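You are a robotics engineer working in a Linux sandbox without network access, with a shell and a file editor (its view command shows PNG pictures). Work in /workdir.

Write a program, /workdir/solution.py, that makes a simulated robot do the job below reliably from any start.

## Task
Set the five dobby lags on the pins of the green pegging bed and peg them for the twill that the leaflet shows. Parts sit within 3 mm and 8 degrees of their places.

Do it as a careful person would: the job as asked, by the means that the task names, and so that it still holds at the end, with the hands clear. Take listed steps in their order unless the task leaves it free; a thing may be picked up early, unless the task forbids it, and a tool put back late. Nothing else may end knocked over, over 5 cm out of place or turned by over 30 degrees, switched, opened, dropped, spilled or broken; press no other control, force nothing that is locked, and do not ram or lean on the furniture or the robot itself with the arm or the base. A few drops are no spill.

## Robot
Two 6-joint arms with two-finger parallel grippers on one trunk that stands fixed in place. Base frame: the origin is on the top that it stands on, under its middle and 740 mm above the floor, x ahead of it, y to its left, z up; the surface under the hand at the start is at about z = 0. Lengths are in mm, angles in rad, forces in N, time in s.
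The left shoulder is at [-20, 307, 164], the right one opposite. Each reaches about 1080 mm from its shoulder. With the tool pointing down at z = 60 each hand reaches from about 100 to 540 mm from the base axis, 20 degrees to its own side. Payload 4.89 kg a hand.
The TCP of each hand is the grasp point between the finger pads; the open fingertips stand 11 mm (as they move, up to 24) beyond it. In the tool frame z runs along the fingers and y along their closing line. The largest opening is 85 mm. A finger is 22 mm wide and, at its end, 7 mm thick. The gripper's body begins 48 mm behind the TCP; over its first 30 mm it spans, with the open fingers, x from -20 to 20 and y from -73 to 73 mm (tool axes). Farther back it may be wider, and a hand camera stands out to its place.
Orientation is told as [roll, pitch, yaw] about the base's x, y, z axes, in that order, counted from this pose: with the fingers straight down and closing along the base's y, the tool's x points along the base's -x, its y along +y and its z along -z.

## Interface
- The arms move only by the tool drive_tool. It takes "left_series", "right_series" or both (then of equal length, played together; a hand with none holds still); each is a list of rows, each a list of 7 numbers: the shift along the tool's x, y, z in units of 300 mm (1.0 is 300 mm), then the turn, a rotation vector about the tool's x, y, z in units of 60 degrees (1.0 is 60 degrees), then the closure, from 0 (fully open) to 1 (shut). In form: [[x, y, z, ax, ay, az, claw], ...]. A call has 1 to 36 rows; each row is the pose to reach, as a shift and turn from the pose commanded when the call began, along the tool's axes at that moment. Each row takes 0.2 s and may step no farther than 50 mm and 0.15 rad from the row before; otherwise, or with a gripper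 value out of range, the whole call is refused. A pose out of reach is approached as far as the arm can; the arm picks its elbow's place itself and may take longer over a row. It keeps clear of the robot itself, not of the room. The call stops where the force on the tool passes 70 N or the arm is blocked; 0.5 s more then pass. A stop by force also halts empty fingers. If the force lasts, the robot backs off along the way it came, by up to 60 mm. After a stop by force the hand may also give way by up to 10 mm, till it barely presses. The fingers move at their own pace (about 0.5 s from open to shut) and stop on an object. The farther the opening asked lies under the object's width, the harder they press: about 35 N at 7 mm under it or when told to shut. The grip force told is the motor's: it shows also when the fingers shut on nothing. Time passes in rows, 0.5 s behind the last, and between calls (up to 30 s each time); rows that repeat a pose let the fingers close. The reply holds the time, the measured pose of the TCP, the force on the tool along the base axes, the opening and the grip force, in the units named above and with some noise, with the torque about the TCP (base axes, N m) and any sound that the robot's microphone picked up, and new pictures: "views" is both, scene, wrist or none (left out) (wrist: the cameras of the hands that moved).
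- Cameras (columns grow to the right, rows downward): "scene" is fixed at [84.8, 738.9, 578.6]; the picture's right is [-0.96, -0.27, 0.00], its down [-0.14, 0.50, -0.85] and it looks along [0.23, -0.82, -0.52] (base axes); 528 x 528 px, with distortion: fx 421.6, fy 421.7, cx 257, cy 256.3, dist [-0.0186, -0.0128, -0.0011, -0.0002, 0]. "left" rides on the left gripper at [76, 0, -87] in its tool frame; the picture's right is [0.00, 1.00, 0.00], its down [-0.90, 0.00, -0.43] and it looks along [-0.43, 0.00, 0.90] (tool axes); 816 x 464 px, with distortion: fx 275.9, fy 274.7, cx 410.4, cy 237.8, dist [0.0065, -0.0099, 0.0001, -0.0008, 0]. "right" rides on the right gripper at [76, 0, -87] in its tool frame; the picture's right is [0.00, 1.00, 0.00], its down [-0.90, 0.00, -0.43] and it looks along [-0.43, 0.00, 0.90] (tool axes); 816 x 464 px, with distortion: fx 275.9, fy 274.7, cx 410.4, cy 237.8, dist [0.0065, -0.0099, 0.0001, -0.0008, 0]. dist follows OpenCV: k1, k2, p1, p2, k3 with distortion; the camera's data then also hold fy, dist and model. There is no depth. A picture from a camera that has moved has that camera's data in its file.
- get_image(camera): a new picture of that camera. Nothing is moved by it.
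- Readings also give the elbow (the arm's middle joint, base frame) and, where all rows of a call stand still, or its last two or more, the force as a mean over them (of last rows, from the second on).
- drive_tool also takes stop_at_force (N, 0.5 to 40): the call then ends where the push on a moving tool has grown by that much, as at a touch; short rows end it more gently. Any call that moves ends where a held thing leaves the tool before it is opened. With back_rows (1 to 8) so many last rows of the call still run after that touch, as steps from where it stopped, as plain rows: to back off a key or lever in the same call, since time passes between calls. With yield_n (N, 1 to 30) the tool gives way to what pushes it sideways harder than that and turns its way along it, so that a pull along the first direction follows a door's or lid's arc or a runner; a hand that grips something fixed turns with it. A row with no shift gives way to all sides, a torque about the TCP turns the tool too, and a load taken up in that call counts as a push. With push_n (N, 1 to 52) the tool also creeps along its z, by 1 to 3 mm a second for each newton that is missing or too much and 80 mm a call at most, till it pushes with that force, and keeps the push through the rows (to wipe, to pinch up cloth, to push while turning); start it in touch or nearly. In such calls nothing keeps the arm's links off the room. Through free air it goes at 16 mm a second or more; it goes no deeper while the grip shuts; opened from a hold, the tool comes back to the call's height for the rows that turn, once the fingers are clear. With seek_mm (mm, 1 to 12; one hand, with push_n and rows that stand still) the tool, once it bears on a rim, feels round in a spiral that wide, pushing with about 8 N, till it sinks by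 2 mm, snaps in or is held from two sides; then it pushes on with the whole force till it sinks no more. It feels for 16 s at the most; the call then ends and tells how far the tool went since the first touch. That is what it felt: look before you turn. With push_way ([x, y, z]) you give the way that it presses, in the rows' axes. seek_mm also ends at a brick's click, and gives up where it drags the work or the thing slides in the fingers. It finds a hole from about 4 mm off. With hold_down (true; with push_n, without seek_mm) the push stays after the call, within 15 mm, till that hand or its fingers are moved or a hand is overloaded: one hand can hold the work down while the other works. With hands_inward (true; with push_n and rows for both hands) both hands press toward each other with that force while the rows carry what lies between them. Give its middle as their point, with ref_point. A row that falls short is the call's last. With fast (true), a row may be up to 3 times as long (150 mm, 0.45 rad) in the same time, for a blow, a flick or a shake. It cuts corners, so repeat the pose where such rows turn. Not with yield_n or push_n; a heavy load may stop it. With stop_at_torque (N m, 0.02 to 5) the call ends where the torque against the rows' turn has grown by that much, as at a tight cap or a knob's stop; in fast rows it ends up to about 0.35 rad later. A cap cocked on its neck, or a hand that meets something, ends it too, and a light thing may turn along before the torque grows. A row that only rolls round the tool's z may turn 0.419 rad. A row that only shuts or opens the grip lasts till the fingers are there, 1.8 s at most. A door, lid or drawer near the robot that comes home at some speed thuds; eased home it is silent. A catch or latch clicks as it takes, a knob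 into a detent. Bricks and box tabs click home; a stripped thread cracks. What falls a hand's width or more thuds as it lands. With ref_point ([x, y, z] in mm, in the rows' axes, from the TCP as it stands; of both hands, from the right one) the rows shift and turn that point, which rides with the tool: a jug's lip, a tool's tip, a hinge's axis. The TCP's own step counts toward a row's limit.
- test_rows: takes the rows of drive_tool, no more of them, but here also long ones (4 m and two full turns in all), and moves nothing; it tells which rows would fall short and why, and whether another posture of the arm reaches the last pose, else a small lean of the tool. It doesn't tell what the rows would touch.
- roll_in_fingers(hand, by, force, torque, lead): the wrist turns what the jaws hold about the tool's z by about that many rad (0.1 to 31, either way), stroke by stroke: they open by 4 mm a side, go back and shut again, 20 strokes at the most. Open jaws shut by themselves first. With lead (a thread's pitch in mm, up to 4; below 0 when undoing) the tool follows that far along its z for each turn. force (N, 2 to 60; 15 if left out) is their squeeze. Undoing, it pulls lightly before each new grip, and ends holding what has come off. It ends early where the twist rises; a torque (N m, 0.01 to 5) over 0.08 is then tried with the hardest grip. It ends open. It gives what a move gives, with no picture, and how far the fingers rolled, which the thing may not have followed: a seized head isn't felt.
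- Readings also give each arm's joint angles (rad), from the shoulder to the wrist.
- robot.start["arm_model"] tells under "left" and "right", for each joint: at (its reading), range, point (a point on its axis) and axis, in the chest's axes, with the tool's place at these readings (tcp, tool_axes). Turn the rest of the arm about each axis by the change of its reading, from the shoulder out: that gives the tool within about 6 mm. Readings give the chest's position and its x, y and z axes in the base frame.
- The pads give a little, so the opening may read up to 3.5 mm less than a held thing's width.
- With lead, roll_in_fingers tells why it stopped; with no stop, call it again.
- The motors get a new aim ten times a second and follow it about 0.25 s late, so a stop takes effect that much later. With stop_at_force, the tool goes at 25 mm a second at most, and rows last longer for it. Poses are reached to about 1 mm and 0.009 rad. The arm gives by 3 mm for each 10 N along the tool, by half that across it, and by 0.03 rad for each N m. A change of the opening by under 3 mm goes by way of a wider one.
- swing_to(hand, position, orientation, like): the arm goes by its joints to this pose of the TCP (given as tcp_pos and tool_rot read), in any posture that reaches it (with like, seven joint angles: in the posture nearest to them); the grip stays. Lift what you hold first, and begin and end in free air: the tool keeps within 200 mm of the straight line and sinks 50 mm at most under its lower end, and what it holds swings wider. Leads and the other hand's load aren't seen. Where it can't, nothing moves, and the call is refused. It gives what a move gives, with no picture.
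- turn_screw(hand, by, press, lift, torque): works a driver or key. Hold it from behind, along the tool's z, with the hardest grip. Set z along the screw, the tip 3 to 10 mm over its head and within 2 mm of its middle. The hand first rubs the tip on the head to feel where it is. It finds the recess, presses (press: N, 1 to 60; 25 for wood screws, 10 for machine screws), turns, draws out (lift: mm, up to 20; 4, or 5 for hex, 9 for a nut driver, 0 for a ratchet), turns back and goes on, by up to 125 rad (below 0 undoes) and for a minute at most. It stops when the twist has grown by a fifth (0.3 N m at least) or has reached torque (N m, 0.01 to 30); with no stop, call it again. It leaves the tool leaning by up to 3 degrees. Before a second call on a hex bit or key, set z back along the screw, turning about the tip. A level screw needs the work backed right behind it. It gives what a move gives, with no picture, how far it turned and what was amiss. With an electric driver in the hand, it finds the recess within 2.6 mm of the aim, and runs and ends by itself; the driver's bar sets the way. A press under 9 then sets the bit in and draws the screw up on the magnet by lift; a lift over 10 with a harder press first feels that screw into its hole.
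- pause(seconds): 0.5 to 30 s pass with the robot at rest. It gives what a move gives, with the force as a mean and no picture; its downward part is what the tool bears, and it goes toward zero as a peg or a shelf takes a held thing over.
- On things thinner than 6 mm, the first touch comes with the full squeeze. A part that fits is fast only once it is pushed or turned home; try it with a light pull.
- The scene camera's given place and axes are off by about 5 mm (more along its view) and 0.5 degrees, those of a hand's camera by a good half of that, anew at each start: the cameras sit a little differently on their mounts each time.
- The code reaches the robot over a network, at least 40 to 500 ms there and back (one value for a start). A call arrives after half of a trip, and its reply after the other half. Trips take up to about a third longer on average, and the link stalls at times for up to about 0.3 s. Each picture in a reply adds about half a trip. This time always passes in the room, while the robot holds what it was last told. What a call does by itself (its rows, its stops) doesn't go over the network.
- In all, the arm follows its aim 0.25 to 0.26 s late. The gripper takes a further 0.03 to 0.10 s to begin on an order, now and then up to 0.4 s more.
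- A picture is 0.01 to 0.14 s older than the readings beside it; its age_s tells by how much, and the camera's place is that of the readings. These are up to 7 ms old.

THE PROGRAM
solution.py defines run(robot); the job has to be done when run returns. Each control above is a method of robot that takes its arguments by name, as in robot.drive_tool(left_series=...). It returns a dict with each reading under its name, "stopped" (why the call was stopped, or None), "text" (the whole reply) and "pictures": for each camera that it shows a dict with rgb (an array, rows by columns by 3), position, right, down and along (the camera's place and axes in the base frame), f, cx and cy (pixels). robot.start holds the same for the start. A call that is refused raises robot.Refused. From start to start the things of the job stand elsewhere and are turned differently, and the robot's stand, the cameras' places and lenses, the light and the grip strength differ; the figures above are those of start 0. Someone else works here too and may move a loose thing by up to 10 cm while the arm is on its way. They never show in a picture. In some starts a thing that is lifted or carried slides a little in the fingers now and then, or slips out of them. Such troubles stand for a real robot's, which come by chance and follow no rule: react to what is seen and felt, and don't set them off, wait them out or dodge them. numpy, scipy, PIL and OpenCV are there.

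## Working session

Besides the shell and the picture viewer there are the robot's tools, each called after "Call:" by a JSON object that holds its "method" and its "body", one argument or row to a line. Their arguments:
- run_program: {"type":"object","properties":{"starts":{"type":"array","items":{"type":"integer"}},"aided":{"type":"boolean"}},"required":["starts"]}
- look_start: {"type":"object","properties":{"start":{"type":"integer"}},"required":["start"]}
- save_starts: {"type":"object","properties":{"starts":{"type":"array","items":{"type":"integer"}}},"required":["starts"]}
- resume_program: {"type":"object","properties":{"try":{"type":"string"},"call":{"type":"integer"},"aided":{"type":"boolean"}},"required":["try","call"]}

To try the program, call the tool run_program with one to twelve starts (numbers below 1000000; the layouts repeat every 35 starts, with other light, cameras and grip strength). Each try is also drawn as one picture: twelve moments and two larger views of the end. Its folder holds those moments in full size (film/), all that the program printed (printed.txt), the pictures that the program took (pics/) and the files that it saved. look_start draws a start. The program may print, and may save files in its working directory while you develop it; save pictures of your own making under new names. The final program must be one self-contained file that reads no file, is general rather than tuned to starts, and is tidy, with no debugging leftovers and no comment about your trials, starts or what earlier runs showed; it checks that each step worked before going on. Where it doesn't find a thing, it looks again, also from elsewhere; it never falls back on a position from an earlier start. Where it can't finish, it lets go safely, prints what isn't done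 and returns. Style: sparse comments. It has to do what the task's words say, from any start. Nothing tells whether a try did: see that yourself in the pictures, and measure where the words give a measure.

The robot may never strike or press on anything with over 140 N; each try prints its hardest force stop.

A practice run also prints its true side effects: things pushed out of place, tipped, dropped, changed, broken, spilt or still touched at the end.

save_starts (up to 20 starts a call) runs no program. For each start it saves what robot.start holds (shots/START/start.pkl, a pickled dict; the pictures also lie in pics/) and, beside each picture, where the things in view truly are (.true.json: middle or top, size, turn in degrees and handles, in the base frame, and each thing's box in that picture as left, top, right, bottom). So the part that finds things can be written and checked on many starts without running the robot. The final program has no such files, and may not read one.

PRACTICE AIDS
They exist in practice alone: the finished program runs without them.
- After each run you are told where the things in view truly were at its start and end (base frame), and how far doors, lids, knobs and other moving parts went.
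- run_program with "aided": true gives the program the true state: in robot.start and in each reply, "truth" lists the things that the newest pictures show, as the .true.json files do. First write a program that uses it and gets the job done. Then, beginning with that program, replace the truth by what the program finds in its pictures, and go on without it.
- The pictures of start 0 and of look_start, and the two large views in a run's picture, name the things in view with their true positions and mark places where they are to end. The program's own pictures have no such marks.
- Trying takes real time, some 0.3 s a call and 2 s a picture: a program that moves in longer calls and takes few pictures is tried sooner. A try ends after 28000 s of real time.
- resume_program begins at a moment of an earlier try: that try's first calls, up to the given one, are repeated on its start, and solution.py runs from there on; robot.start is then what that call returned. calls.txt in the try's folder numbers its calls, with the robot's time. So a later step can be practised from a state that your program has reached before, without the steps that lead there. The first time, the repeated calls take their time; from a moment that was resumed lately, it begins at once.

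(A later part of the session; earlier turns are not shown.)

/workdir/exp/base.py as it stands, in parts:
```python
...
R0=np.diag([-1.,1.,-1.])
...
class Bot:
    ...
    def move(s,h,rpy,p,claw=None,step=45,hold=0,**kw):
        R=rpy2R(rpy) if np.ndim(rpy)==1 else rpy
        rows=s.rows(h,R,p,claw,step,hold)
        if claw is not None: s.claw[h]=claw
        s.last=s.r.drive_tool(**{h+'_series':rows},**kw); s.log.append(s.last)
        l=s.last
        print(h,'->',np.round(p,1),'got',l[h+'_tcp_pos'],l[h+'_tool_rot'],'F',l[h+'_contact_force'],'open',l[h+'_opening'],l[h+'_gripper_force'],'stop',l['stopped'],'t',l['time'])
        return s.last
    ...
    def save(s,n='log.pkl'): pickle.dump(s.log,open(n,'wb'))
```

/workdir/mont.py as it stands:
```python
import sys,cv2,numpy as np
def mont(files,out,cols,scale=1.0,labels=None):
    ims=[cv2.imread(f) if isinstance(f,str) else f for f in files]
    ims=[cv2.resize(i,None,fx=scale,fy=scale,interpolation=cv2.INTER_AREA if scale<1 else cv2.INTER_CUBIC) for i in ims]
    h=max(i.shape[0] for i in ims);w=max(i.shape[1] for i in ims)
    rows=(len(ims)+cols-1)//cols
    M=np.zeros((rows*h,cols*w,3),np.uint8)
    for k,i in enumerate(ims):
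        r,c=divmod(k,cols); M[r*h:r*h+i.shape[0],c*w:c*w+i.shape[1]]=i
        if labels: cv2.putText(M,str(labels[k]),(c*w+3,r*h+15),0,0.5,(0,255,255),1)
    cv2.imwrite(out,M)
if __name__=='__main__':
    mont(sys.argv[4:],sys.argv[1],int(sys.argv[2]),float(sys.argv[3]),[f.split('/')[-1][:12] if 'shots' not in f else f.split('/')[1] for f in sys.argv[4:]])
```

Call:
{"method": "run_program", "body": {
  "starts": [0],
  "aided": true
}}

```text
start 0: the program ran to its end; ended at 19 s after 18 calls; force stops 0; side effects: none; picture: runs/004_start0/film.png
truly, at the start (base frame, mm): pegging bed middle [340.0, -125.0, 16.0], turned -90.0 degrees; wooden lag middle [156.0, -38.0, 8.0], turned 88.0 degrees; wooden lag middle [313.0, 194.0, 17.0], turned -86.0 degrees; wooden lag middle [390.0, 177.0, 17.0], turned 88.0 degrees; wooden lag middle [185.0, 188.0, 14.0], turned 154.0 degrees; wooden lag middle [548.0, 273.0, 14.0], turned -169.0 degrees; blue dobby peg middle [163.0, -256.0, 16.0], turned -2.0 degrees; blue dobby peg middle [436.0, -523.0, 6.0], turned -179.0 degrees; blue dobby peg middle [208.0, -437.0, 16.0], turned 78.0 degrees; blue dobby peg middle [506.0, -351.0, 16.0], turned -53.0 degrees; red dobby peg middle [212.0, -370.0, 16.0], turned -112.0 degrees; blue dobby peg middle [167.0, -181.0, 16.0], turned -78.0 degrees; blue dobby peg middle [385.0, -307.0, 25.0], turned 82.0 degrees; blue dobby peg middle [462.0, -547.0, 16.0], turned 16.0 degrees; blue dobby peg middle [398.0, -512.0, 16.0], turned -32.0 degrees; red dobby peg middle [503.0, -458.0, 16.0], turned 157.0 degrees
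truly, at the end (base frame, mm): pegging bed middle [340.0, -125.0, 16.0], turned -90.0 degrees; wooden lag middle [156.0, -38.0, 8.0], turned 88.0 degrees; wooden lag middle [313.0, 194.0, 17.0], turned -86.0 degrees; wooden lag middle [390.0, 177.0, 17.0], turned 88.0 degrees; wooden lag middle [185.0, 188.0, 14.0], turned 154.0 degrees; wooden lag middle [548.0, 273.0, 14.0], turned -169.0 degrees; blue dobby peg middle [163.0, -256.0, 16.0], turned -2.0 degrees; blue dobby peg middle [436.0, -523.0, 6.0], turned -179.0 degrees; blue dobby peg middle [208.0, -437.0, 16.0], turned 78.0 degrees; red dobby peg middle [212.0, -370.0, 16.0], turned -112.0 degrees; blue dobby peg middle [167.0, -181.0, 16.0], turned -78.0 degrees; blue dobby peg middle [462.0, -547.0, 16.0], turned 16.0 degrees; blue dobby peg middle [398.0, -512.0, 16.0], turned -32.0 degrees; red dobby peg middle [503.0, -458.0, 16.0], turned 157.0 degrees; blue dobby peg middle [477.0, -160.0, 16.0], turned 95.0 degrees; lag board middle [367.0, 198.0, 5.0], turned -86.0 degrees
by 274.0 mm and 0.0 rad; no clear posture reaches the last pose from here)", 'right hand would fall short': "row 1 (row 1: the arm would meet the robot's body; short by 274.0 mm and 0.0 rad; no clear posture reaches the last pose from here)", 'truth': [{'name': 'pegging bed', 'centre': [340.0, -125.0, 16.0], 'size': [244.0, 220.0, 31.0], 'yaw': -90.0, 'tilt': 0, 'foot_top_z': [0.0, 31.0]}, {'name': 'wooden lag', 'centre': [156.0, -38.0, 8.0], 'size': [216.0, 24.0, 16.0], 'yaw': 88.0, 'tilt': 0, 'foot_top_z': [0.0, 16.0]}, {'name': 'wooden lag', 'centre': [313.0, 194.0, 17.0], 'size': [216.0, 24.0, 16.0], 'yaw': -86.0, 'tilt': 0, 'foot_top_z': [9.0, 25.0]}, {'name': 'wooden lag', 'centre': [390.0, 177.0, 17.0], 'size': [216.0,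 24.0, 16.0], 'yaw': 88.0, 'tilt': 0, 'foot_top_z': [9.0, 25.0]}, {'name': 'wooden lag', 'centre': [185.0, 188.0, 14.0], 'size': [216.0, 24.0, 16.0], 'yaw': 154.0, 'tilt': 4, 'foot_top_z': [0.0, 28.0]}, {'name': 'wooden lag', 'centre': [548.0, 273.0, 14.0], 'size': [216.0, 24.0, 16.0], 'yaw': -169.0, 'tilt': 3, 'foot_top_z': [0.0, 28.0]}, {'name': 'blue dobby peg', 'centre': [163.0, -256.0, 16.0], 'size': [13.0, 13.0, 31.0], 'yaw': -2.0, 'tilt': 0, 'foot_top_z': [0.0, 31.0]}, {'name': 'blue dobby peg', 'centre': [436.0, -523.0, 6.0], 'size': [13.0, 13.0, 31.0], 'yaw': -179.0, 'tilt': 90, 'foot_top_z': [-3.0, 16.0]}, {'name': 'blue dobby peg', 'centre': [208.0, -437.0, 16.0], 'size': [13.0, 13.0, 31.0], 'yaw': 78.0, 'tilt': 0, 'foot_top_z': [0.0, 31.0]}, {'name': 'blue dobby peg', 'centre': [506.0, -351.0, 16.0], 'size': [13.0, 13.0, 31.0], 'yaw': -53.0, 'tilt': 0, 'foot_top_z': [0.0, 31.0]}, {'name': 'red dobby peg', 'centre': [212.0, -370.0, 16.0], 'size': [13.0, 13.0, 31.0], 'yaw': -112.0, 'tilt': 0, 'foot_top_z': [0.0, 31.0]}, {'name': 'blue dobby peg', 'centre': [167.0, -181.0, 16.0], 'size': [13.0, 13.0, 31.0], 'yaw': -78.0, 'tilt': 0, 'foot_top_z': [0.0, 31.0]}, {'name': 'blue dobby peg', 'centre': [385.0, -307.0, 25.0], 'size': [13.0, 13.0, 31.0], 'yaw': 82.0, 'tilt': 0, 'foot_top_z': [9.0, 40.0]}, {'name': 'blue dobby peg', 'centre': [462.0, -547.0, 16.0], 'size': [13.0, 13.0, 31.0], 'yaw': 16.0, 'tilt': 0, 'foot_top_z': [0.0, 31.0]}, {'name': 'blue dobby peg', 'centre': [398.0, -512.0, 16.0], 'size': [13.0, 13.0, 31.0], 'yaw': -32.0, 'tilt': 0, 'foot_top_z': [0.0, 31.0]}, {'name': 'red dobby peg', 'centre': [503.0, -458.0, 16.0], 'size': [13.0, 13.0, 31.0], 'yaw': 157.0, 'tilt': 0, 'foot_top_z': [0.0, 31.0]}], 'pictures': {}}
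```

```bash
cd /workdir; ls runs/004_start0 runs/004_start0/pics | tr '\n' ' '; cut -c1-400 runs/004_start0/printed.txt | grep -v '^right_\|^chest\|^left_'; cat runs/004_start0/calls.txt | cut -c1-150 | head -5
```

```text
runs/004_start0: calls.txt film film.png log.pkl pics printed.txt solution.py  runs/004_start0/pics: 000_left.json 000_left.png 000_right.json 000_right.png 000_scene.json 000_scene.png 002_left.json 002_left.png 003_left.json 003_left.png 004_left.json 004_left.png 006_left.json 006_left.png 008_left.json 008_left.png 009_left.json 009_left.png 011_left.json 011_left.png 012_left.json 012_left.png 014_left.json 014_left.png 015_left.json 015_left.png 016_left.json 016_left.png 017_left.json 017_left.png 019_left.json 019_left.png /workdir/runs/004_start0 True ['Refused', '__class__', '__delattr__', '__dict__', '__dir__', '__doc__', '__eq__', '__firstlineno__', '__format__', '__ge__', '__getattr__', '__getattribute__', '__getstate__', '__gt__', '__hash__', '__init__', '__init_subclass__', '__le__', '__lt__', '__module__', '__ne__', '__new__', '__reduce__', '__reduce_ex__', '__repr__', '__setattr__', '__sizeof__', '__static_
left -> [ 400 -125  260] got [399.8, -125.8, 260.6] [0.0, -0.004, 0.002] F [1.0, 0.0, 0.7] open 85.1 0.1 stop None t 1.4
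dict_keys(['stopped', 'text', 'taken', 'truth', 'pictures'])
taken
left -> [ 340 -125  120] got [374.8, -125.4, 200.2] [0.0, 0.0, 0.0] F [-0.5, -0.1, 0.3] open 85.1 0.0 stop None t 2.6
time: 2.6
left hand out of reach, approached as far as the arm can: row 2 (row 2: the arm would meet the other arm; short by 11.0 mm and 0.0 rad)
left joints allow a turn about the tool's z of: [3.84, -2.094]
left -> [ 300 -215   60] got [375.0, -125.3, 200.3] [0.0, 0.0, 0.0] F [-0.5, -1.1, 0.3] open 85.1 0.1 stop None t 3.5
left -> [ 300 -215  200] got [375.0, -125.3, 200.3] [0.0, 0.0, 0.0] F [0.4, -0.2, 0.6] open 85.1 0.0 stop None t 4.3
left -> [ 400 -320  130] got [375.0, -125.3, 200.3] [0.0, 0.0, 0.0] F [0.0, 1.3, 0.4] open 85.1 0.1 stop None t 5.2
left -> [ 506 -351  130] got [375.2, -126.3, 199.3] [0.0, 0.0, 0.0] F [0.2, 0.1, 0.1] open 85.1 0.1 stop None t 6.0
left -> [ 506 -351   40] got [375.2, -126.3, 199.4] [0.0, 0.0, 0.0] F [0.5, -0.9, -0.1] open 85.1 0.0 stop None t 6.9
left -> [ 506 -351  200] got [375.2, -126.3, 199.3] [0.0, 0.0, 0.0] F [0.4, -0.3, -0.6] open 85.1 0.0 stop None t 7.8
left -> [390 177 200] got [391.5, 177.7, 201.2] [-0.007, 0.0, 0.0] F [-0.2, -0.3, 0.5] open 85.1 0.0 stop None t 9.8
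left -> [390 177  70] got [391.2, 178.2, 69.8] [0.007, 0.0, 0.0] F [-0.2, -0.3, 0.0] open 85.1 0.0 stop None t 11.0
left -> [390 177  70] got [388.8, 176.8, 70.1] [-0.002, -0.002, 0.0] F [0.3, -0.6, 0.4] open 64.5 0.1 stop None t 12.5
left -> [390 177  70] got [389.9, 177.5, 69.8] [-0.002, -0.002, 0.0] F [-0.5, -0.3, -0.1] open 42.3 0.0 stop None t 14.0
left -> [390 177  70] got [390.1, 176.2, 69.8] [0.007, 0.0, 0.0] F [1.1, 0.0, 0.6] open 24.9 0.0 stop None t 15.4
left -> [390 177  70] got [389.2, 176.7, 70.4] [-0.003, 0.003, 0.0] F [-0.1, -0.7, -0.3] open 12.6 0.1 stop None t 16.9
left -> [390 177  70] got [390.3, 176.8, 70.3] [-0.003, 0.003, 0.0] F [-0.8, -0.3, 0.7] open 0.0 25.3 stop None t 18.4
{'stopped': None, 'text': "right hand would fall short: row 1 (row 1: the arm would meet the robot's body; short by 225.0 mm and 0.0 rad; no clear posture reaches the last pose from here)", 'right hand would fall short': "row 1 (row 1: the arm would meet the robot's body; short by 225.0 mm and 0.0 rad; no clear posture reaches the last pose from here)", 'truth': [{'name': 'pegging bed', 'centre': 
{'stopped': None, 'text': "right hand would fall short: row 1 (row 1: the arm would meet the robot's body; short by 274.0 mm and 0.0 rad; no clear posture reaches the last pose from here)", 'right hand would fall short': "row 1 (row 1: the arm would meet the robot's body; short by 274.0 mm and 0.0 rad; no clear posture reaches the last pose from here)", 'truth': [{'name': 'pegging bed', 'centre': 
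1 1.4 s drive_tool
2 1.5 s get_image
3 2.6 s drive_tool
4 3.5 s drive_tool
5 4.3 s drive_tool
```

```bash
cd /workdir; P=runs/004_start0/pics; python3 mont.py tmp/m.png 2 1.15 $P/003_left.png $P/011_left.png $P/012_left.png $P/015_left.png $P/017_left.png $P/019_left.png
```

```text
(no output)
```

View /workdir/tmp/m.png

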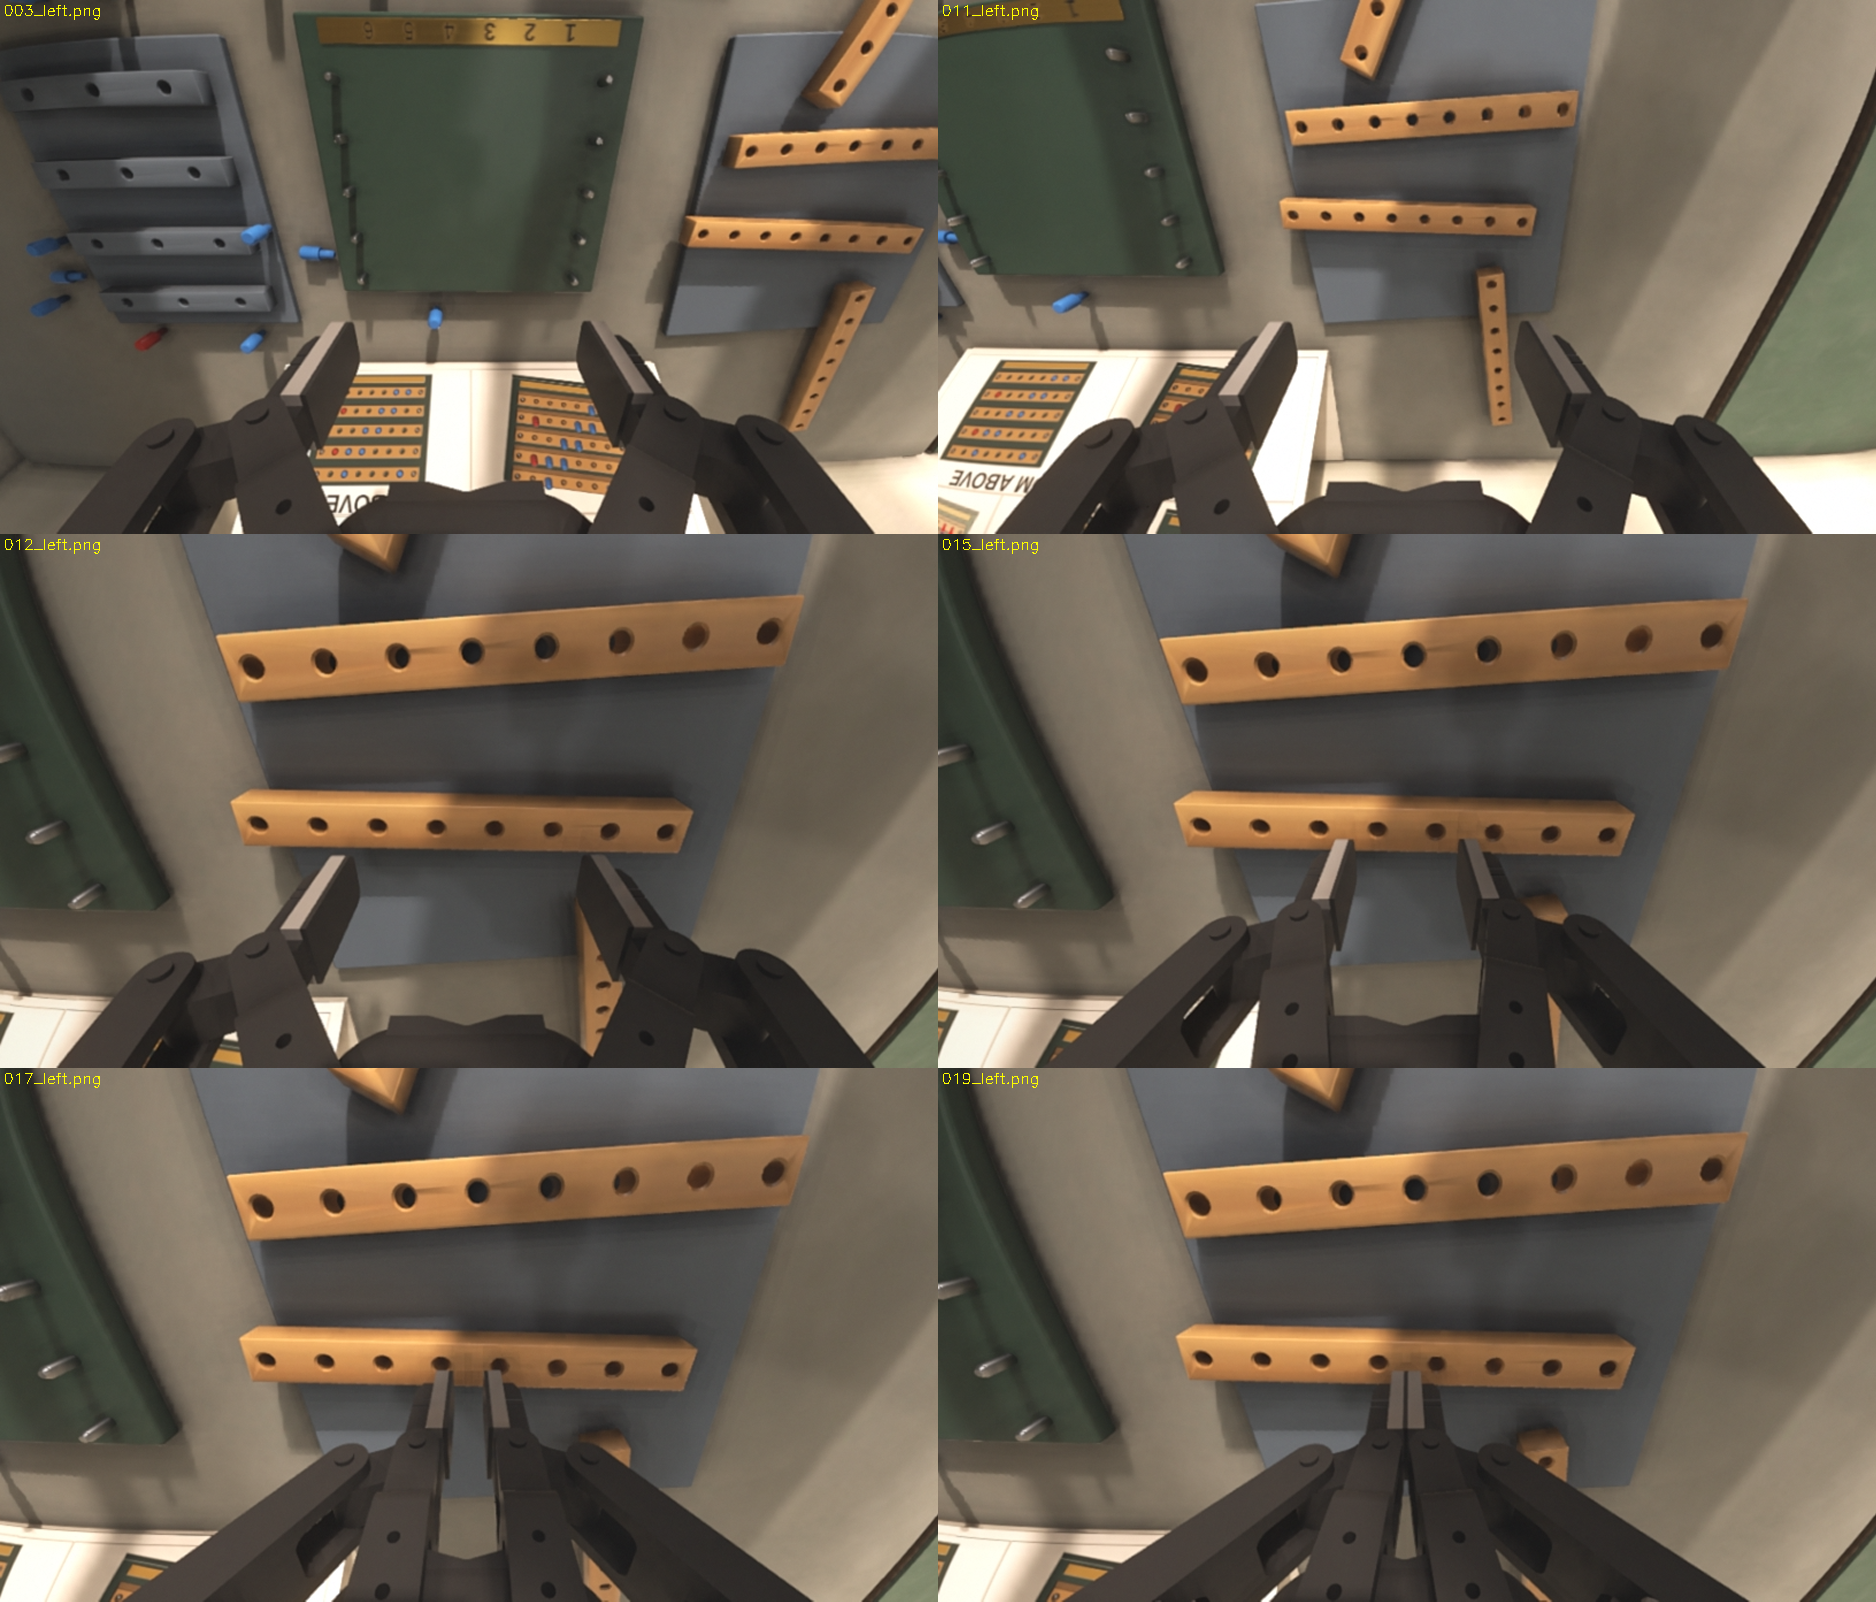

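```bash
cd /workdir; cat > exp/e2.py <<'E'
def run(robot):
    b=Bot(robot)
    b.move('right',[0,0,0],[480,-600,330],views='wrist')
    V=dict(views='wrist',hold=1)
    for yaw,p in ((0,[390,-125,200]),(0,[360,-125,110]),(0.8,[350,-110,120]),(1.57,[340,-110,130]),(2.4,[330,-110,130]),(3.14,[300,-125,130]),(1.57,[340,-190,70]),(0,[340,-200,70]),(-0.8,[340,-140,130]),(-1.57,[340,-140,130])):
        b.move('left',[0,0,yaw],p,**V)
    b.move('left',[0,0,0],[400,-250,200])
    b.move('left',[0,0,0],[420,-260,60],**V)
    b.move('left',[0,0,0],[477,-160,70],**V)
    b.move('left',[0,0,0],[477,-160,45],claw=0.6,**V)
    b.move('left',[0,0,0],[400,-100,200],claw=0)
    for yaw,p in ((0,[400,177,120]),(1.57,[350,200,120]),(3.14,[330,177,120]),(1.57,[390,177,60]),(0,[390,177,120]),(-1.57,[350,150,120])):
        b.move('left',[0,0,yaw],p,**V)
    print('fine steps')
    def rel(d,n=1,hold=0):
        row=[d[0]/300,d[1]/300,d[2]/300,0,0,0,0]
        r=robot.drive_tool(left_series=[[x*(k+1)/n for x in row] for k in range(n)]+[row]*hold)
        print(d,n,hold,r['left_tcp_pos'],r['left_tool_rot'],r['left_joint angles'],r['time'])
    rel([0,0,0]);rel([0,0,0],hold=3)
    for k in range(8): rel([.3,0,0])
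    for k in range(8): rel([-.3,0,0])
    for k in range(5): rel([0,.5,0])
    for k in range(5): rel([0,-.5,0])
    for k in range(4): rel([0,0,5])
    for k in range(4): rel([0,0,-5])
    rel([0,0,20]); rel([0,0,-20]); rel([0,0,20],5);rel([0,0,-20],5); rel([0,0,20],1,3); rel([0,0,-20],1,3)
    rel([20,0,0]); rel([-20,0,0]); rel([0,20,0]); rel([0,-20,0]); rel([0,0,0],hold=5)
    b.save()
E
cat exp/base.py exp/e2.py > solution.py
```

```text
(no output)
```

Call:
{"method": "run_program", "body": {
  "starts": [0]
}}

```text
start 0: the program ran to its end; ended at 91 s after 69 calls; force stops 0; side effects: none; picture: runs/005_start0/film.png
truly, at the start (base frame, mm): pegging bed middle [340.0, -125.0, 16.0], turned -90.0 degrees; wooden lag middle [156.0, -38.0, 8.0], turned 88.0 degrees; wooden lag middle [313.0, 194.0, 17.0], turned -86.0 degrees; wooden lag middle [390.0, 177.0, 17.0], turned 88.0 degrees; wooden lag middle [185.0, 188.0, 14.0], turned 154.0 degrees; wooden lag middle [548.0, 273.0, 14.0], turned -169.0 degrees; blue dobby peg middle [163.0, -256.0, 16.0], turned -2.0 degrees; blue dobby peg middle [436.0, -523.0, 6.0], turned -179.0 degrees; blue dobby peg middle [208.0, -437.0, 16.0], turned 78.0 degrees; blue dobby peg middle [506.0, -351.0, 16.0], turned -53.0 degrees; red dobby peg middle [212.0, -370.0, 16.0], turned -112.0 degrees; blue dobby peg middle [167.0, -181.0, 16.0], turned -78.0 degrees; blue dobby peg middle [385.0, -307.0, 25.0], turned 82.0 degrees; blue dobby peg middle [462.0, -547.0, 16.0], turned 16.0 degrees; blue dobby peg middle [398.0, -512.0, 16.0], turned -32.0 degrees; red dobby peg middle [503.0, -458.0, 16.0], turned 157.0 degrees
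truly, at the end (base frame, mm): pegging bed middle [340.0, -125.0, 16.0], turned -90.0 degrees; wooden lag middle [156.0, -38.0, 8.0], turned 88.0 degrees; wooden lag middle [313.0, 194.0, 17.0], turned -86.0 degrees; wooden lag middle [390.0, 177.0, 17.0], turned 88.0 degrees; wooden lag middle [185.0, 188.0, 14.0], turned 154.0 degrees; wooden lag middle [548.0, 273.0, 14.0], turned -169.0 degrees; blue dobby peg middle [163.0, -256.0, 16.0], turned -2.0 degrees; blue dobby peg middle [436.0, -523.0, 6.0], turned -179.0 degrees; blue dobby peg middle [208.0, -437.0, 16.0], turned 78.0 degrees; blue dobby peg middle [506.0, -351.0, 16.0], turned -53.0 degrees; red dobby peg middle [212.0, -370.0, 16.0], turned -112.0 degrees; blue dobby peg middle [167.0, -181.0, 16.0], turned -78.0 degrees; blue dobby peg middle [385.0, -307.0, 25.0], turned 82.0 degrees; blue dobby peg middle [462.0, -547.0, 16.0], turned 16.0 degrees; blue dobby peg middle [398.0, -512.0, 16.0], turned -32.0 degrees; red dobby peg middle [503.0, -458.0, 16.0], turned 157.0 degrees
5, 0] 1 0 [351.3, 149.8, 119.6] [-0.002, 0.0, -1.571] [0.403, -0.11, 0.0, 2.292, 2.18, 1.571, -1.168] 70.2
[0, -0.5, 0] 1 0 [350.6, 149.6, 119.7] [-0.002, 0.0, -1.571] [0.405, -0.112, 0.0, 2.292, 2.178, 1.571, -1.166] 71.0
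[0, -0.5, 0] 1 0 [350.6, 149.7, 119.7] [-0.002, 0.0, -1.571] [0.405, -0.112, 0.0, 2.292, 2.178, 1.571, -1.166] 71.8
[0, 0, 5] 1 0 [350.7, 149.5, 115.5] [-0.002, 0.0, -1.571] [0.405, -0.105, 0.0, 2.299, 2.192, 1.571, -1.166] 72.6
[0, 0, 5] 1 0 [350.3, 150.2, 109.9] [-0.002, 0.0, -1.571] [0.405, -0.094, 0.0, 2.307, 2.211, 1.571, -1.166] 73.4
[0, 0, 5] 1 0 [350.1, 150.2, 104.9] [-0.002, 0.0, -1.571] [0.405, -0.086, 0.0, 2.316, 2.229, 1.571, -1.166] 74.2
[0, 0, 5] 1 0 [350.3, 150.0, 99.9] [-0.002, 0.0, -1.571] [0.405, -0.075, 0.0, 2.323, 2.246, 1.571, -1.166] 75.0
[0, 0, -5] 1 0 [350.1, 150.2, 104.8] [-0.002, 0.0, -1.571] [0.405, -0.086, 0.0, 2.316, 2.229, 1.571, -1.166] 75.8
[0, 0, -5] 1 0 [350.1, 150.0, 110.3] [-0.002, 0.0, -1.571] [0.405, -0.096, 0.0, 2.309, 2.211, 1.571, -1.166] 76.6
[0, 0, -5] 1 0 [350.0, 149.9, 114.6] [-0.002, 0.0, -1.571] [0.405, -0.105, 0.0, 2.302, 2.196, 1.571, -1.166] 77.4
[0, 0, -5] 1 0 [349.9, 150.1, 119.8] [-0.002, 0.0, -1.571] [0.405, -0.113, 0.0, 2.293, 2.178, 1.571, -1.166] 78.2
[0, 0, 20] 1 0 [350.2, 150.0, 100.1] [-0.002, 0.0, -1.571] [0.405, -0.075, 0.0, 2.323, 2.244, 1.571, -1.166] 79.0
[0, 0, -20] 1 0 [350.2, 149.7, 119.8] [-0.002, 0.0, -1.571] [0.405, -0.113, 0.0, 2.293, 2.18, 1.571, -1.166] 79.8
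[0, 0, 20] 5 0 [349.9, 150.6, 100.4] [-0.002, 0.0, -1.571] [0.403, -0.079, 0.0, 2.325, 2.244, 1.571, -1.168] 81.4
[0, 0, -20] 5 0 [349.8, 150.4, 119.4] [-0.002, 0.0, -1.571] [0.403, -0.115, 0.0, 2.295, 2.18, 1.571, -1.168] 83.0
[0, 0, 20] 1 3 [349.8, 150.5, 99.7] [-0.002, 0.0, -1.571] [0.403, -0.077, 0.0, 2.325, 2.246, 1.571, -1.168] 84.4
[0, 0, -20] 1 3 [349.7, 150.8, 119.5] [-0.002, 0.0, -1.571] [0.403, -0.115, 0.0, 2.295, 2.178, 1.571, -1.168] 85.8
[20, 0, 0] 1 0 [349.9, 170.6, 119.4] [-0.002, -0.002, -1.571] [0.351, -0.152, 0.0, 2.327, 2.173, 1.569, -1.22] 86.6
[-20, 0, 0] 1 0 [349.7, 150.2, 119.9] [-0.002, 0.003, -1.571] [0.407, -0.113, 0.0, 2.293, 2.176, 1.573, -1.164] 87.4
[0, 20, 0] 1 0 [369.8, 150.4, 120.0] [-0.004, 0.0, -1.571] [0.382, -0.075, 0.0, 2.258, 2.18, 1.569, -1.187] 88.2
[0, -20, 0] 1 0 [349.8, 150.4, 119.9] [0.0, 0.0, -1.571] [0.405, -0.115, 0.0, 2.295, 2.18, 1.571, -1.166] 89.0
[0, 0, 0] 1 5 [349.9, 150.4, 119.9] [-0.002, 0.0, -1.571] [0.403, -0.115, 0.0, 2.293, 2.178, 1.571, -1.166] 90.8
```

```bash
cd /workdir; cut -c1-140 runs/005_start0/printed.txt | head -52; P=runs/005_start0/pics; ls $P/*.png | wc -l; python3 mont.py tmp/m.png 3 0.8 $(ls $P/*left.png | sed -n '2,16p')
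```

```text
right -> [ 480 -600  330] got [480.5, -600.3, 329.9] [0.0, 0.003, 0.0] F [0.4, -0.2, 0.5] open 84.8 0.0 stop None t 2.4
left -> [ 390 -125  200] got [389.7, -124.1, 199.9] [0.0, -0.002, 0.0] F [-0.4, -0.1, 0.2] open 85.1 0.0 stop None t 4.1
left -> [ 360 -125  110] got [360.2, -126.0, 109.5] [0.0, 0.0, 0.0] F [0.0, 0.0, -0.4] open 85.1 0.0 stop None t 5.6
left -> [ 350 -110  120] got [349.9, -109.7, 121.1] [0.002, 0.002, 0.799] F [-0.3, -0.6, 0.3] open 85.1 0.0 stop None t 7.7
left -> [ 340 -110  130] got [339.5, -110.1, 129.7] [0.002, 0.002, 1.569] F [-0.2, 0.5, -0.9] open 85.1 0.1 stop None t 9.8
left -> [ 330 -110  130] got [333.8, -109.3, 129.9] [0.002, 0.002, 2.194] F [-0.2, 0.7, -0.6] open 85.1 0.0 stop None t 11.5
left -> [ 300 -125  130] got [334.2, -108.7, 129.8] [0.002, 0.002, 2.19] F [0.7, -0.2, -0.2] open 85.1 0.0 stop None t 12.4
left -> [ 340 -190   70] got [339.6, -190.5, 70.3] [0.0, 0.0, 1.578] F [-0.1, -0.8, 0.7] open 85.1 0.0 stop None t 14.2
left -> [ 340 -200   70] got [340.6, -199.0, 69.7] [-0.002, -0.002, -0.002] F [-0.2, 0.7, -0.1] open 85.1 0.1 stop None t 17.6
left -> [ 340 -140  130] got [340.4, -140.3, 130.2] [0.003, 0.005, -0.801] F [-0.3, -0.8, 0.0] open 85.1 0.1 stop None t 19.6
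left -> [ 340 -140  130] got [340.1, -140.6, 130.0] [0.0, -0.002, -1.573] F [-1.0, 0.0, 0.3] open 85.1 0.1 stop None t 21.7
left -> [ 400 -250  200] got [400.3, -249.4, 200.4] [0.002, 0.0, 0.008] F [0.0, -0.4, 0.2] open 85.1 0.0 stop None t 24.8
left -> [ 420 -260   60] got [420.1, -260.8, 59.2] [-0.006, 0.0, -0.001] F [-0.7, -0.4, 0.1] open 85.1 0.1 stop None t 26.4
left -> [ 477 -160   70] got [476.3, -160.2, 70.7] [0.0, 0.0, -0.002] F [0.1, 0.1, 0.0] open 85.1 0.1 stop None t 27.8
left -> [ 477 -160   45] got [477.7, -159.3, 45.1] [0.002, 0.0, -0.002] F [-0.5, 0.6, 0.6] open 34.3 0.1 stop None t 29.4
left -> [ 400 -100  200] got [399.7, -100.2, 199.8] [0.002, 0.0, -0.002] F [-0.4, -0.1, -0.1] open 84.7 0.0 stop None t 31.1
left -> [400 177 120] got [397.8, 176.3, 119.6] [0.0, 0.002, 0.005] F [0.0, 0.4, 0.3] open 84.7 0.1 stop None t 33.4
left -> [350 200 120] got [352.1, 199.8, 120.4] [0.002, 0.0, 1.571] F [-0.7, -0.2, -0.9] open 84.7 0.0 stop None t 36.7
left -> [330 177 120] got [335.7, 184.4, 119.8] [0.002, 0.002, 2.737] F [-1.0, -0.7, -0.2] open 84.7 0.0 stop None t 39.4
left -> [390 177  60] got [389.4, 177.9, 60.9] [0.003, 0.004, 1.571] F [-1.1, 0.0, -0.3] open 84.7 0.1 stop None t 42.0
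left -> [390 177 120] got [390.0, 176.7, 119.7] [-0.001, -0.004, 0.0] F [-1.1, 1.0, 1.2] open 84.7 0.2 stop None t 45.3
left -> [350 150 120] got [350.3, 150.0, 119.5] [-0.002, 0.0, -1.572] F [0.0, -0.7, -0.9] open 84.7 0.1 stop None t 48.6
fine steps
[0, 0, 0] 1 0 [350.3, 150.0, 119.5] [-0.002, 0.0, -1.571] [0.405, -0.112, 0.0, 2.293, 2.18, 1.571, -1.166] 49.5
[0, 0, 0] 1 3 [350.3, 150.0, 119.5] [-0.002, 0.0, -1.571] [0.405, -0.112, 0.0, 2.293, 2.18, 1.571, -1.166] 50.9
[0.3, 0, 0] 1 0 [350.3, 150.0, 119.5] [-0.002, 0.0, -1.571] [0.405, -0.112, 0.0, 2.293, 2.18, 1.571, -1.166] 51.7
[0.3, 0, 0] 1 0 [350.1, 150.5, 119.8] [-0.002, 0.0, -1.571] [0.403, -0.115, 0.0, 2.293, 2.178, 1.571, -1.168] 52.5
[0.3, 0, 0] 1 0 [350.1, 150.5, 119.9] [-0.002, 0.0, -1.571] [0.403, -0.115, 0.0, 2.293, 2.178, 1.571, -1.168] 53.3
[0.3, 0, 0] 1 0 [349.9, 151.4, 120.0] [-0.002, 0.0, -1.571] [0.4, -0.117, 0.0, 2.297, 2.178, 1.571, -1.169] 54.1
[0.3, 0, 0] 1 0 [349.8, 151.4, 120.0] [-0.002, 0.0, -1.571] [0.401, -0.117, 0.0, 2.295, 2.176, 1.571, -1.169] 54.9
[0.3, 0, 0] 1 0 [349.9, 151.4, 120.0] [-0.002, 0.0, -1.571] [0.401, -0.117, 0.0, 2.295, 2.176, 1.571, -1.169] 55.7
[0.3, 0, 0] 1 0 [349.7, 152.5, 119.9] [-0.002, 0.0, -1.571] [0.398, -0.119, 0.0, 2.299, 2.176, 1.571, -1.173] 56.5
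[0.3, 0, 0] 1 0 [349.7, 152.4, 119.9] [-0.002, 0.0, -1.571] [0.398, -0.119, 0.0, 2.299, 2.176, 1.571, -1.173] 57.3
[-0.3, 0, 0] 1 0 [349.7, 152.4, 119.9] [-0.002, 0.0, -1.571] [0.398, -0.119, 0.0, 2.299, 2.176, 1.571, -1.173] 58.1
[-0.3, 0, 0] 1 0 [349.9, 151.6, 119.9] [-0.002, 0.0, -1.571] [0.401, -0.117, 0.0, 2.295, 2.178, 1.571, -1.169] 59.0
[-0.3, 0, 0] 1 0 [349.9, 151.7, 119.9] [-0.002, 0.0, -1.571] [0.401, -0.117, 0.0, 2.297, 2.178, 1.571, -1.169] 59.8
[-0.3, 0, 0] 1 0 [349.9, 151.7, 119.9] [-0.002, 0.0, -1.571] [0.401, -0.117, 0.0, 2.297, 2.178, 1.571, -1.169] 60.5
[-0.3, 0, 0] 1 0 [349.9, 151.7, 119.9] [-0.002, 0.0, -1.571] [0.401, -0.117, 0.0, 2.297, 2.178, 1.571, -1.169] 61.4
[-0.3, 0, 0] 1 0 [350.5, 150.4, 119.7] [-0.002, 0.0, -1.571] [0.403, -0.113, 0.0, 2.293, 2.178, 1.571, -1.168] 62.1
[-0.3, 0, 0] 1 0 [350.5, 150.4, 119.7] [-0.002, 0.0, -1.571] [0.403, -0.115, 0.0, 2.293, 2.178, 1.571, -1.168] 63.0
[-0.3, 0, 0] 1 0 [350.5, 150.4, 119.7] [-0.002, 0.0, -1.571] [0.403, -0.115, 0.0, 2.293, 2.178, 1.571, -1.168] 63.8
[0, 0.5, 0] 1 0 [350.5, 150.4, 119.7] [-0.002, 0.0, -1.571] [0.403, -0.115, 0.0, 2.293, 2.178, 1.571, -1.168] 64.6
[0, 0.5, 0] 1 0 [351.2, 151.0, 119.8] [-0.002, 0.0, -1.571] [0.401, -0.113, 0.0, 2.293, 2.178, 1.571, -1.169] 65.4
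[0, 0.5, 0] 1 0 [351.4, 149.9, 119.6] [-0.002, 0.0, -1.571] [0.403, -0.11, 0.0, 2.292, 2.178, 1.571, -1.168] 66.2
[0, 0.5, 0] 1 0 [352.4, 150.3, 119.5] [-0.002, 0.0, -1.571] [0.401, -0.108, 0.0, 2.29, 2.178, 1.571, -1.169] 67.0
[0, 0.5, 0] 1 0 [352.3, 150.3, 119.5] [-0.002, 0.0, -1.571] [0.401, -0.108, 0.0, 2.29, 2.18, 1.571, -1.169] 67.8
[0, -0.5, 0] 1 0 [352.3, 150.3, 119.5] [-0.002, 0.0, -1.571] [0.401, -0.108, 0.0, 2.29, 2.18, 1.571, -1.169] 68.6
[0, -0.5, 0] 1 0 [352.3, 150.3, 119.5] [-0.002, 0.0, -1.571] [0.401, -0.108, 0.0, 2.29, 2.18, 1.571, -1.169] 69.4
[0, -0.5, 0] 1 0 [351.3, 149.8, 119.6] [-0.002, 0.0, -1.571] [0.403, -0.11, 0.0, 2.292, 2.18, 1.571, -1.168] 70.2
[0, -0.5, 0] 1 0 [350.6, 149.6, 119.7] [-0.002, 0.0, -1.571] [0.405, -0.112, 0.0, 2.292, 2.178, 1.571, -1.166] 71.0
[0, -0.5, 0] 1 0 [350.6, 149.7, 119.7] [-0.002, 0.0, -1.571] [0.405, -0.112, 0.0, 2.292, 2.178, 1.571, -1.166] 71.8
[0, 0, 5] 1 0 [350.7, 149.5, 115.5] [-0.002, 0.0, -1.571] [0.405, -0.105, 0.0, 2.299, 2.192, 1.571, -1.166] 72.6
23
```

View /workdir/tmp/m.png

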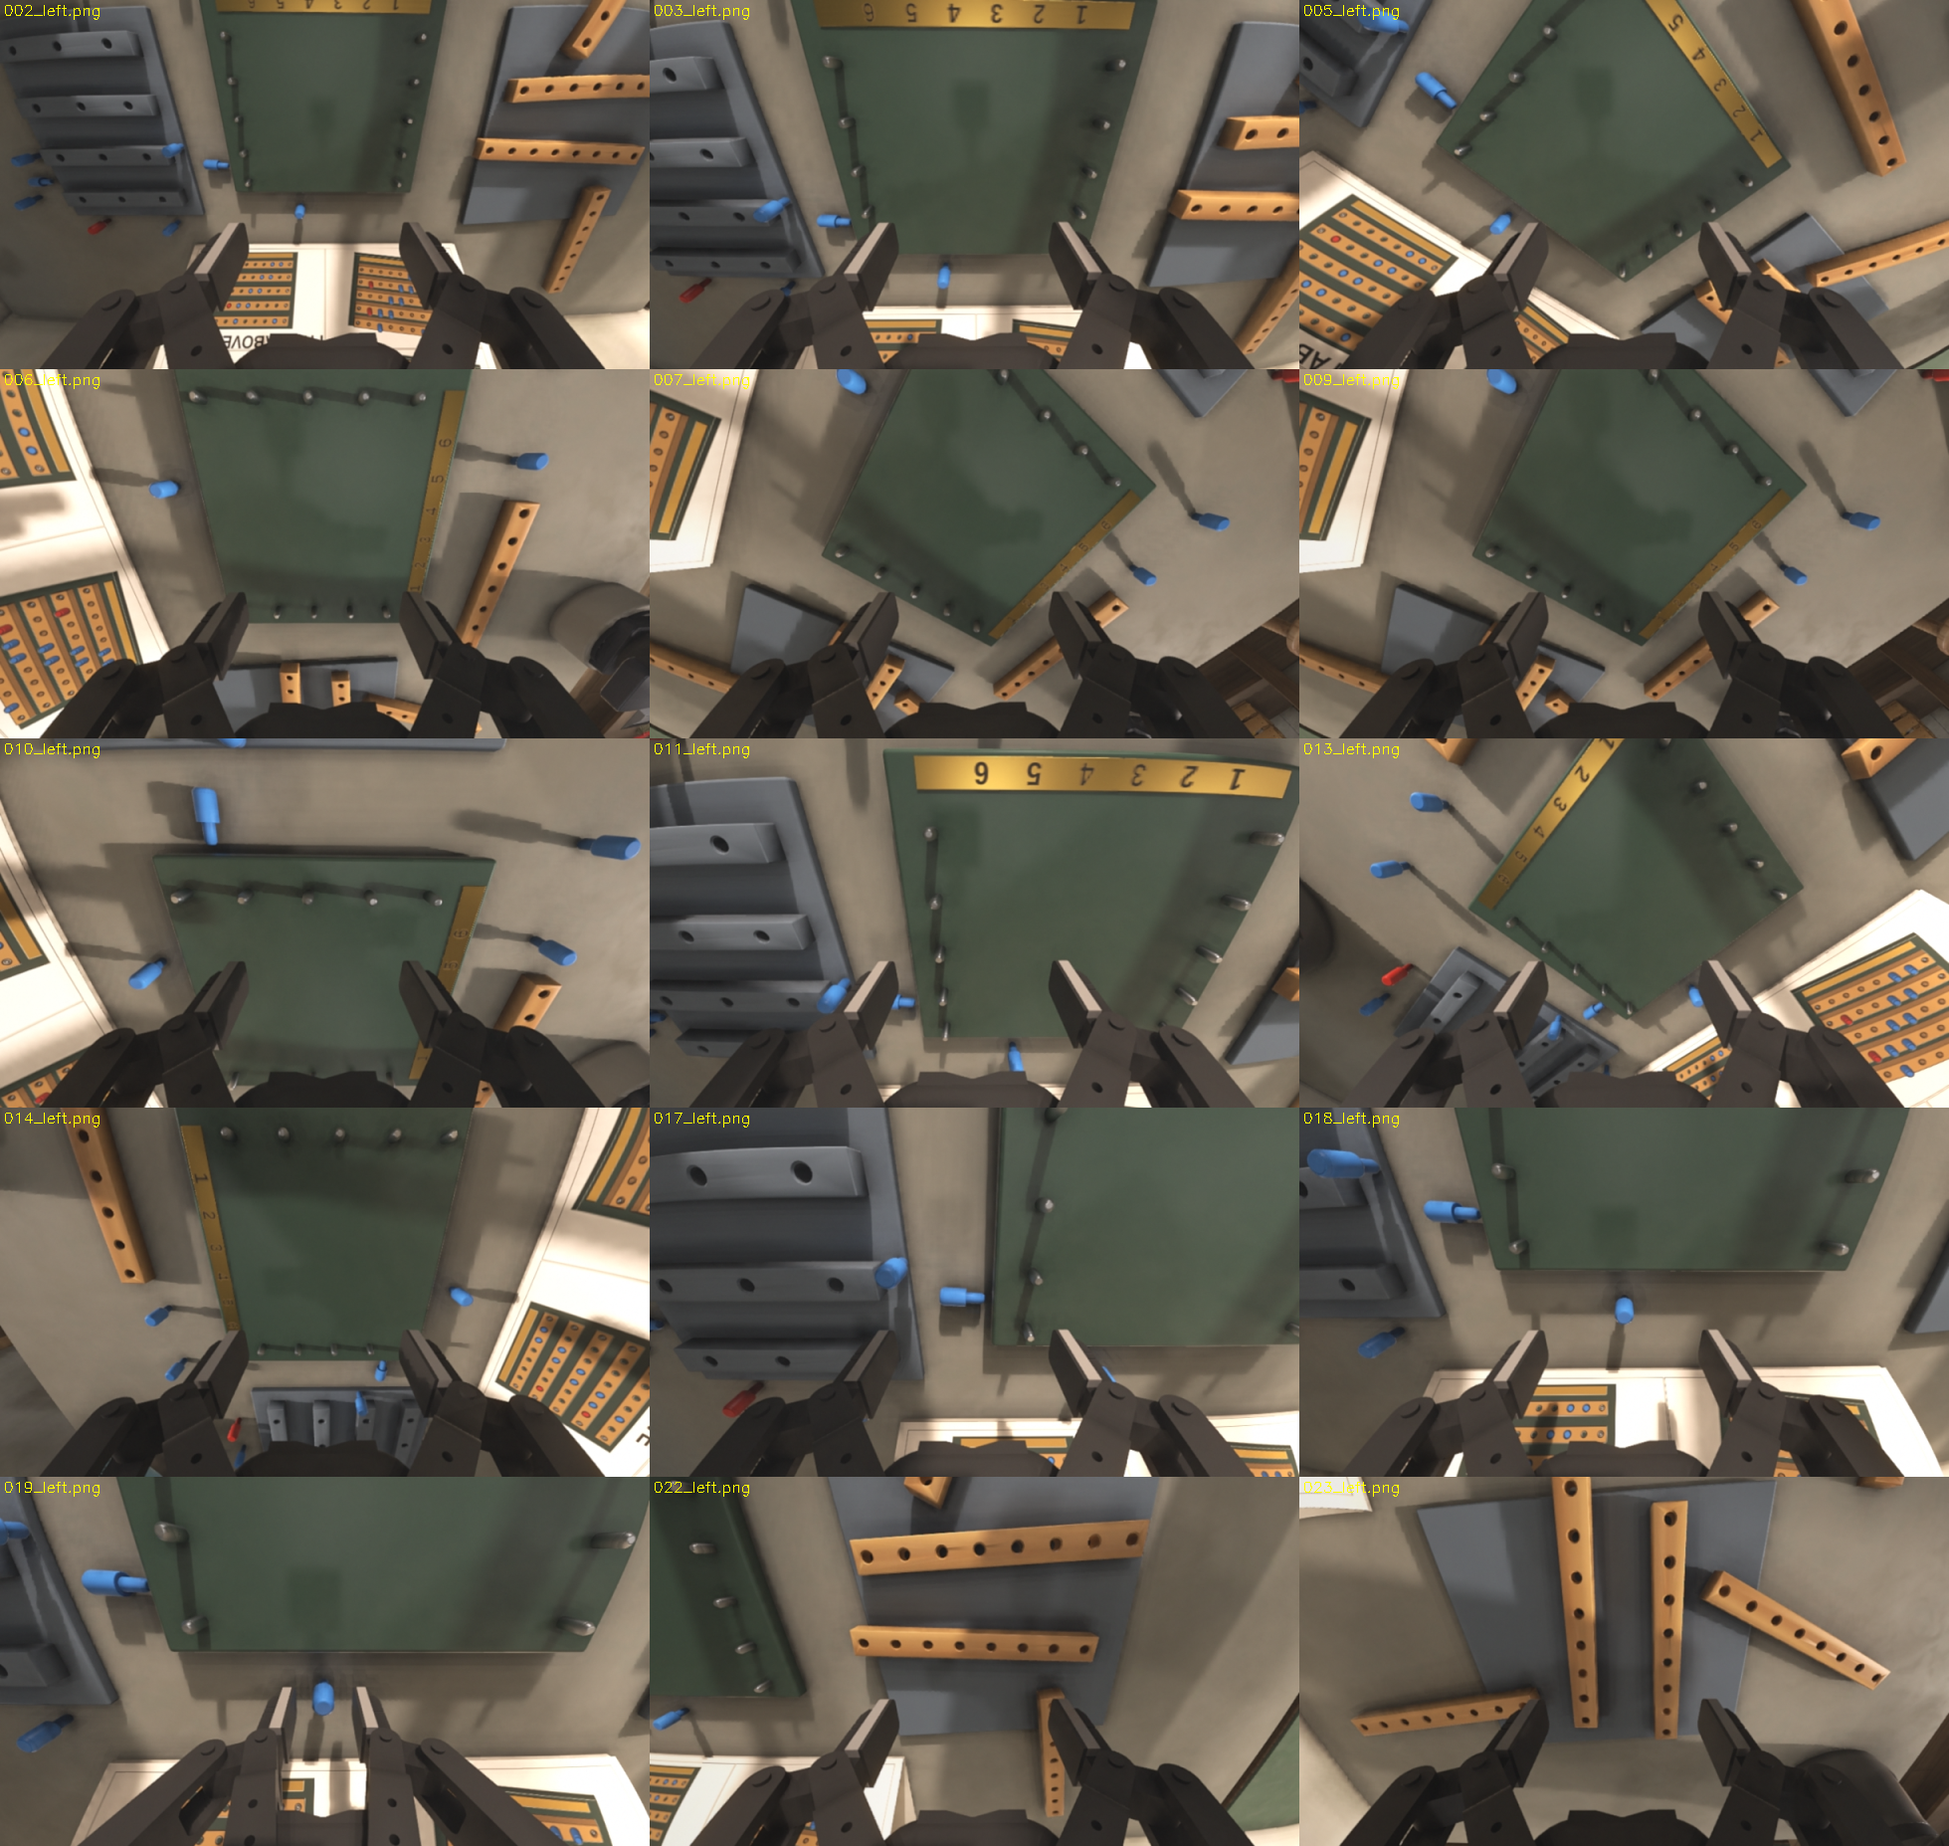

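```bash
cd /workdir; cat > exp/vis0.py <<'E'
import numpy as np,cv2,pickle
from scipy.spatial.transform import Rotation as Rot
class Cam:
    def __init__(s,pic,delta=np.zeros(6)):
        s.pic=pic; R=np.array([pic['right'],pic['down'],pic['along']]).T
        u,_,vt=np.linalg.svd(R); s.R0=u@vt; s.c0=np.array(pic['position'],float); s.rgb=pic['rgb']; s.set(delta)
    def set(s,d): s.R=s.R0@Rot.from_rotvec(d[3:6]).as_matrix(); s.c=s.c0+s.R0@d[:3]; s.fs=1+(d[6] if len(d)>6 else 0)
    def proj(s,P):
        X=(np.asarray(P,float)-s.c)@s.R; x=X[...,0]/X[...,2]; y=X[...,1]/X[...,2]; r=x*x+y*y
        k1,k2,p1,p2,k3=s.pic['dist']; g=1+r*(k1+r*(k2+r*k3))
        xd=x*g+2*p1*x*y+p2*(r+2*x*x); yd=y*g+p1*(r+2*y*y)+2*p2*x*y
        return np.stack([s.fs*s.pic['f']*xd+s.pic['cx'],s.fs*s.pic['fy']*yd+s.pic['cy']],-1)
    def ortho(s,x0,x1,y0,y1,z,res):
        X,Y=np.meshgrid(np.arange(x1,x0,-res),np.arange(y1,y0,-res),indexing='ij')
        uv=s.proj(np.stack([X,Y,np.full_like(X,z,dtype=float)],-1)).astype(np.float32)
        return cv2.remap(s.rgb,uv[...,0],uv[...,1],cv2.INTER_CUBIC)
def load(run,c='left'):
    return [(l,l['pictures'][c]) for l in pickle.load(open(f'/workdir/runs/{run}/log.pkl','rb')) if c in l['pictures']]
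E
cat > tmp/t.py <<'E'
import sys; sys.path[:0]=['/workdir','/workdir/exp']
from vis0 import *; from mont import mont
L=load('005_start0'); print(len(L))
a=Cam(L[1][1]).ortho(220.,470.,-260.,10.,12,0.3)
def crop(i,u,v,w=45,s=7): 
    im=L[i][1]['rgb'][max(0,v-w):v+w,max(0,u-w):u+w,::-1]; return cv2.resize(im,None,fx=s,fy=s,interpolation=cv2.INTER_CUBIC)
mont([crop(6,258,100),crop(13,145,135),crop(13,770,80),crop(13,406,280),crop(6,770,140),crop(13,50,325)],'tmp/m.png',3)
cv2.imwrite('tmp/m2.png',a[...,::-1])
E
python3 tmp/t.py
```

```text
19
```

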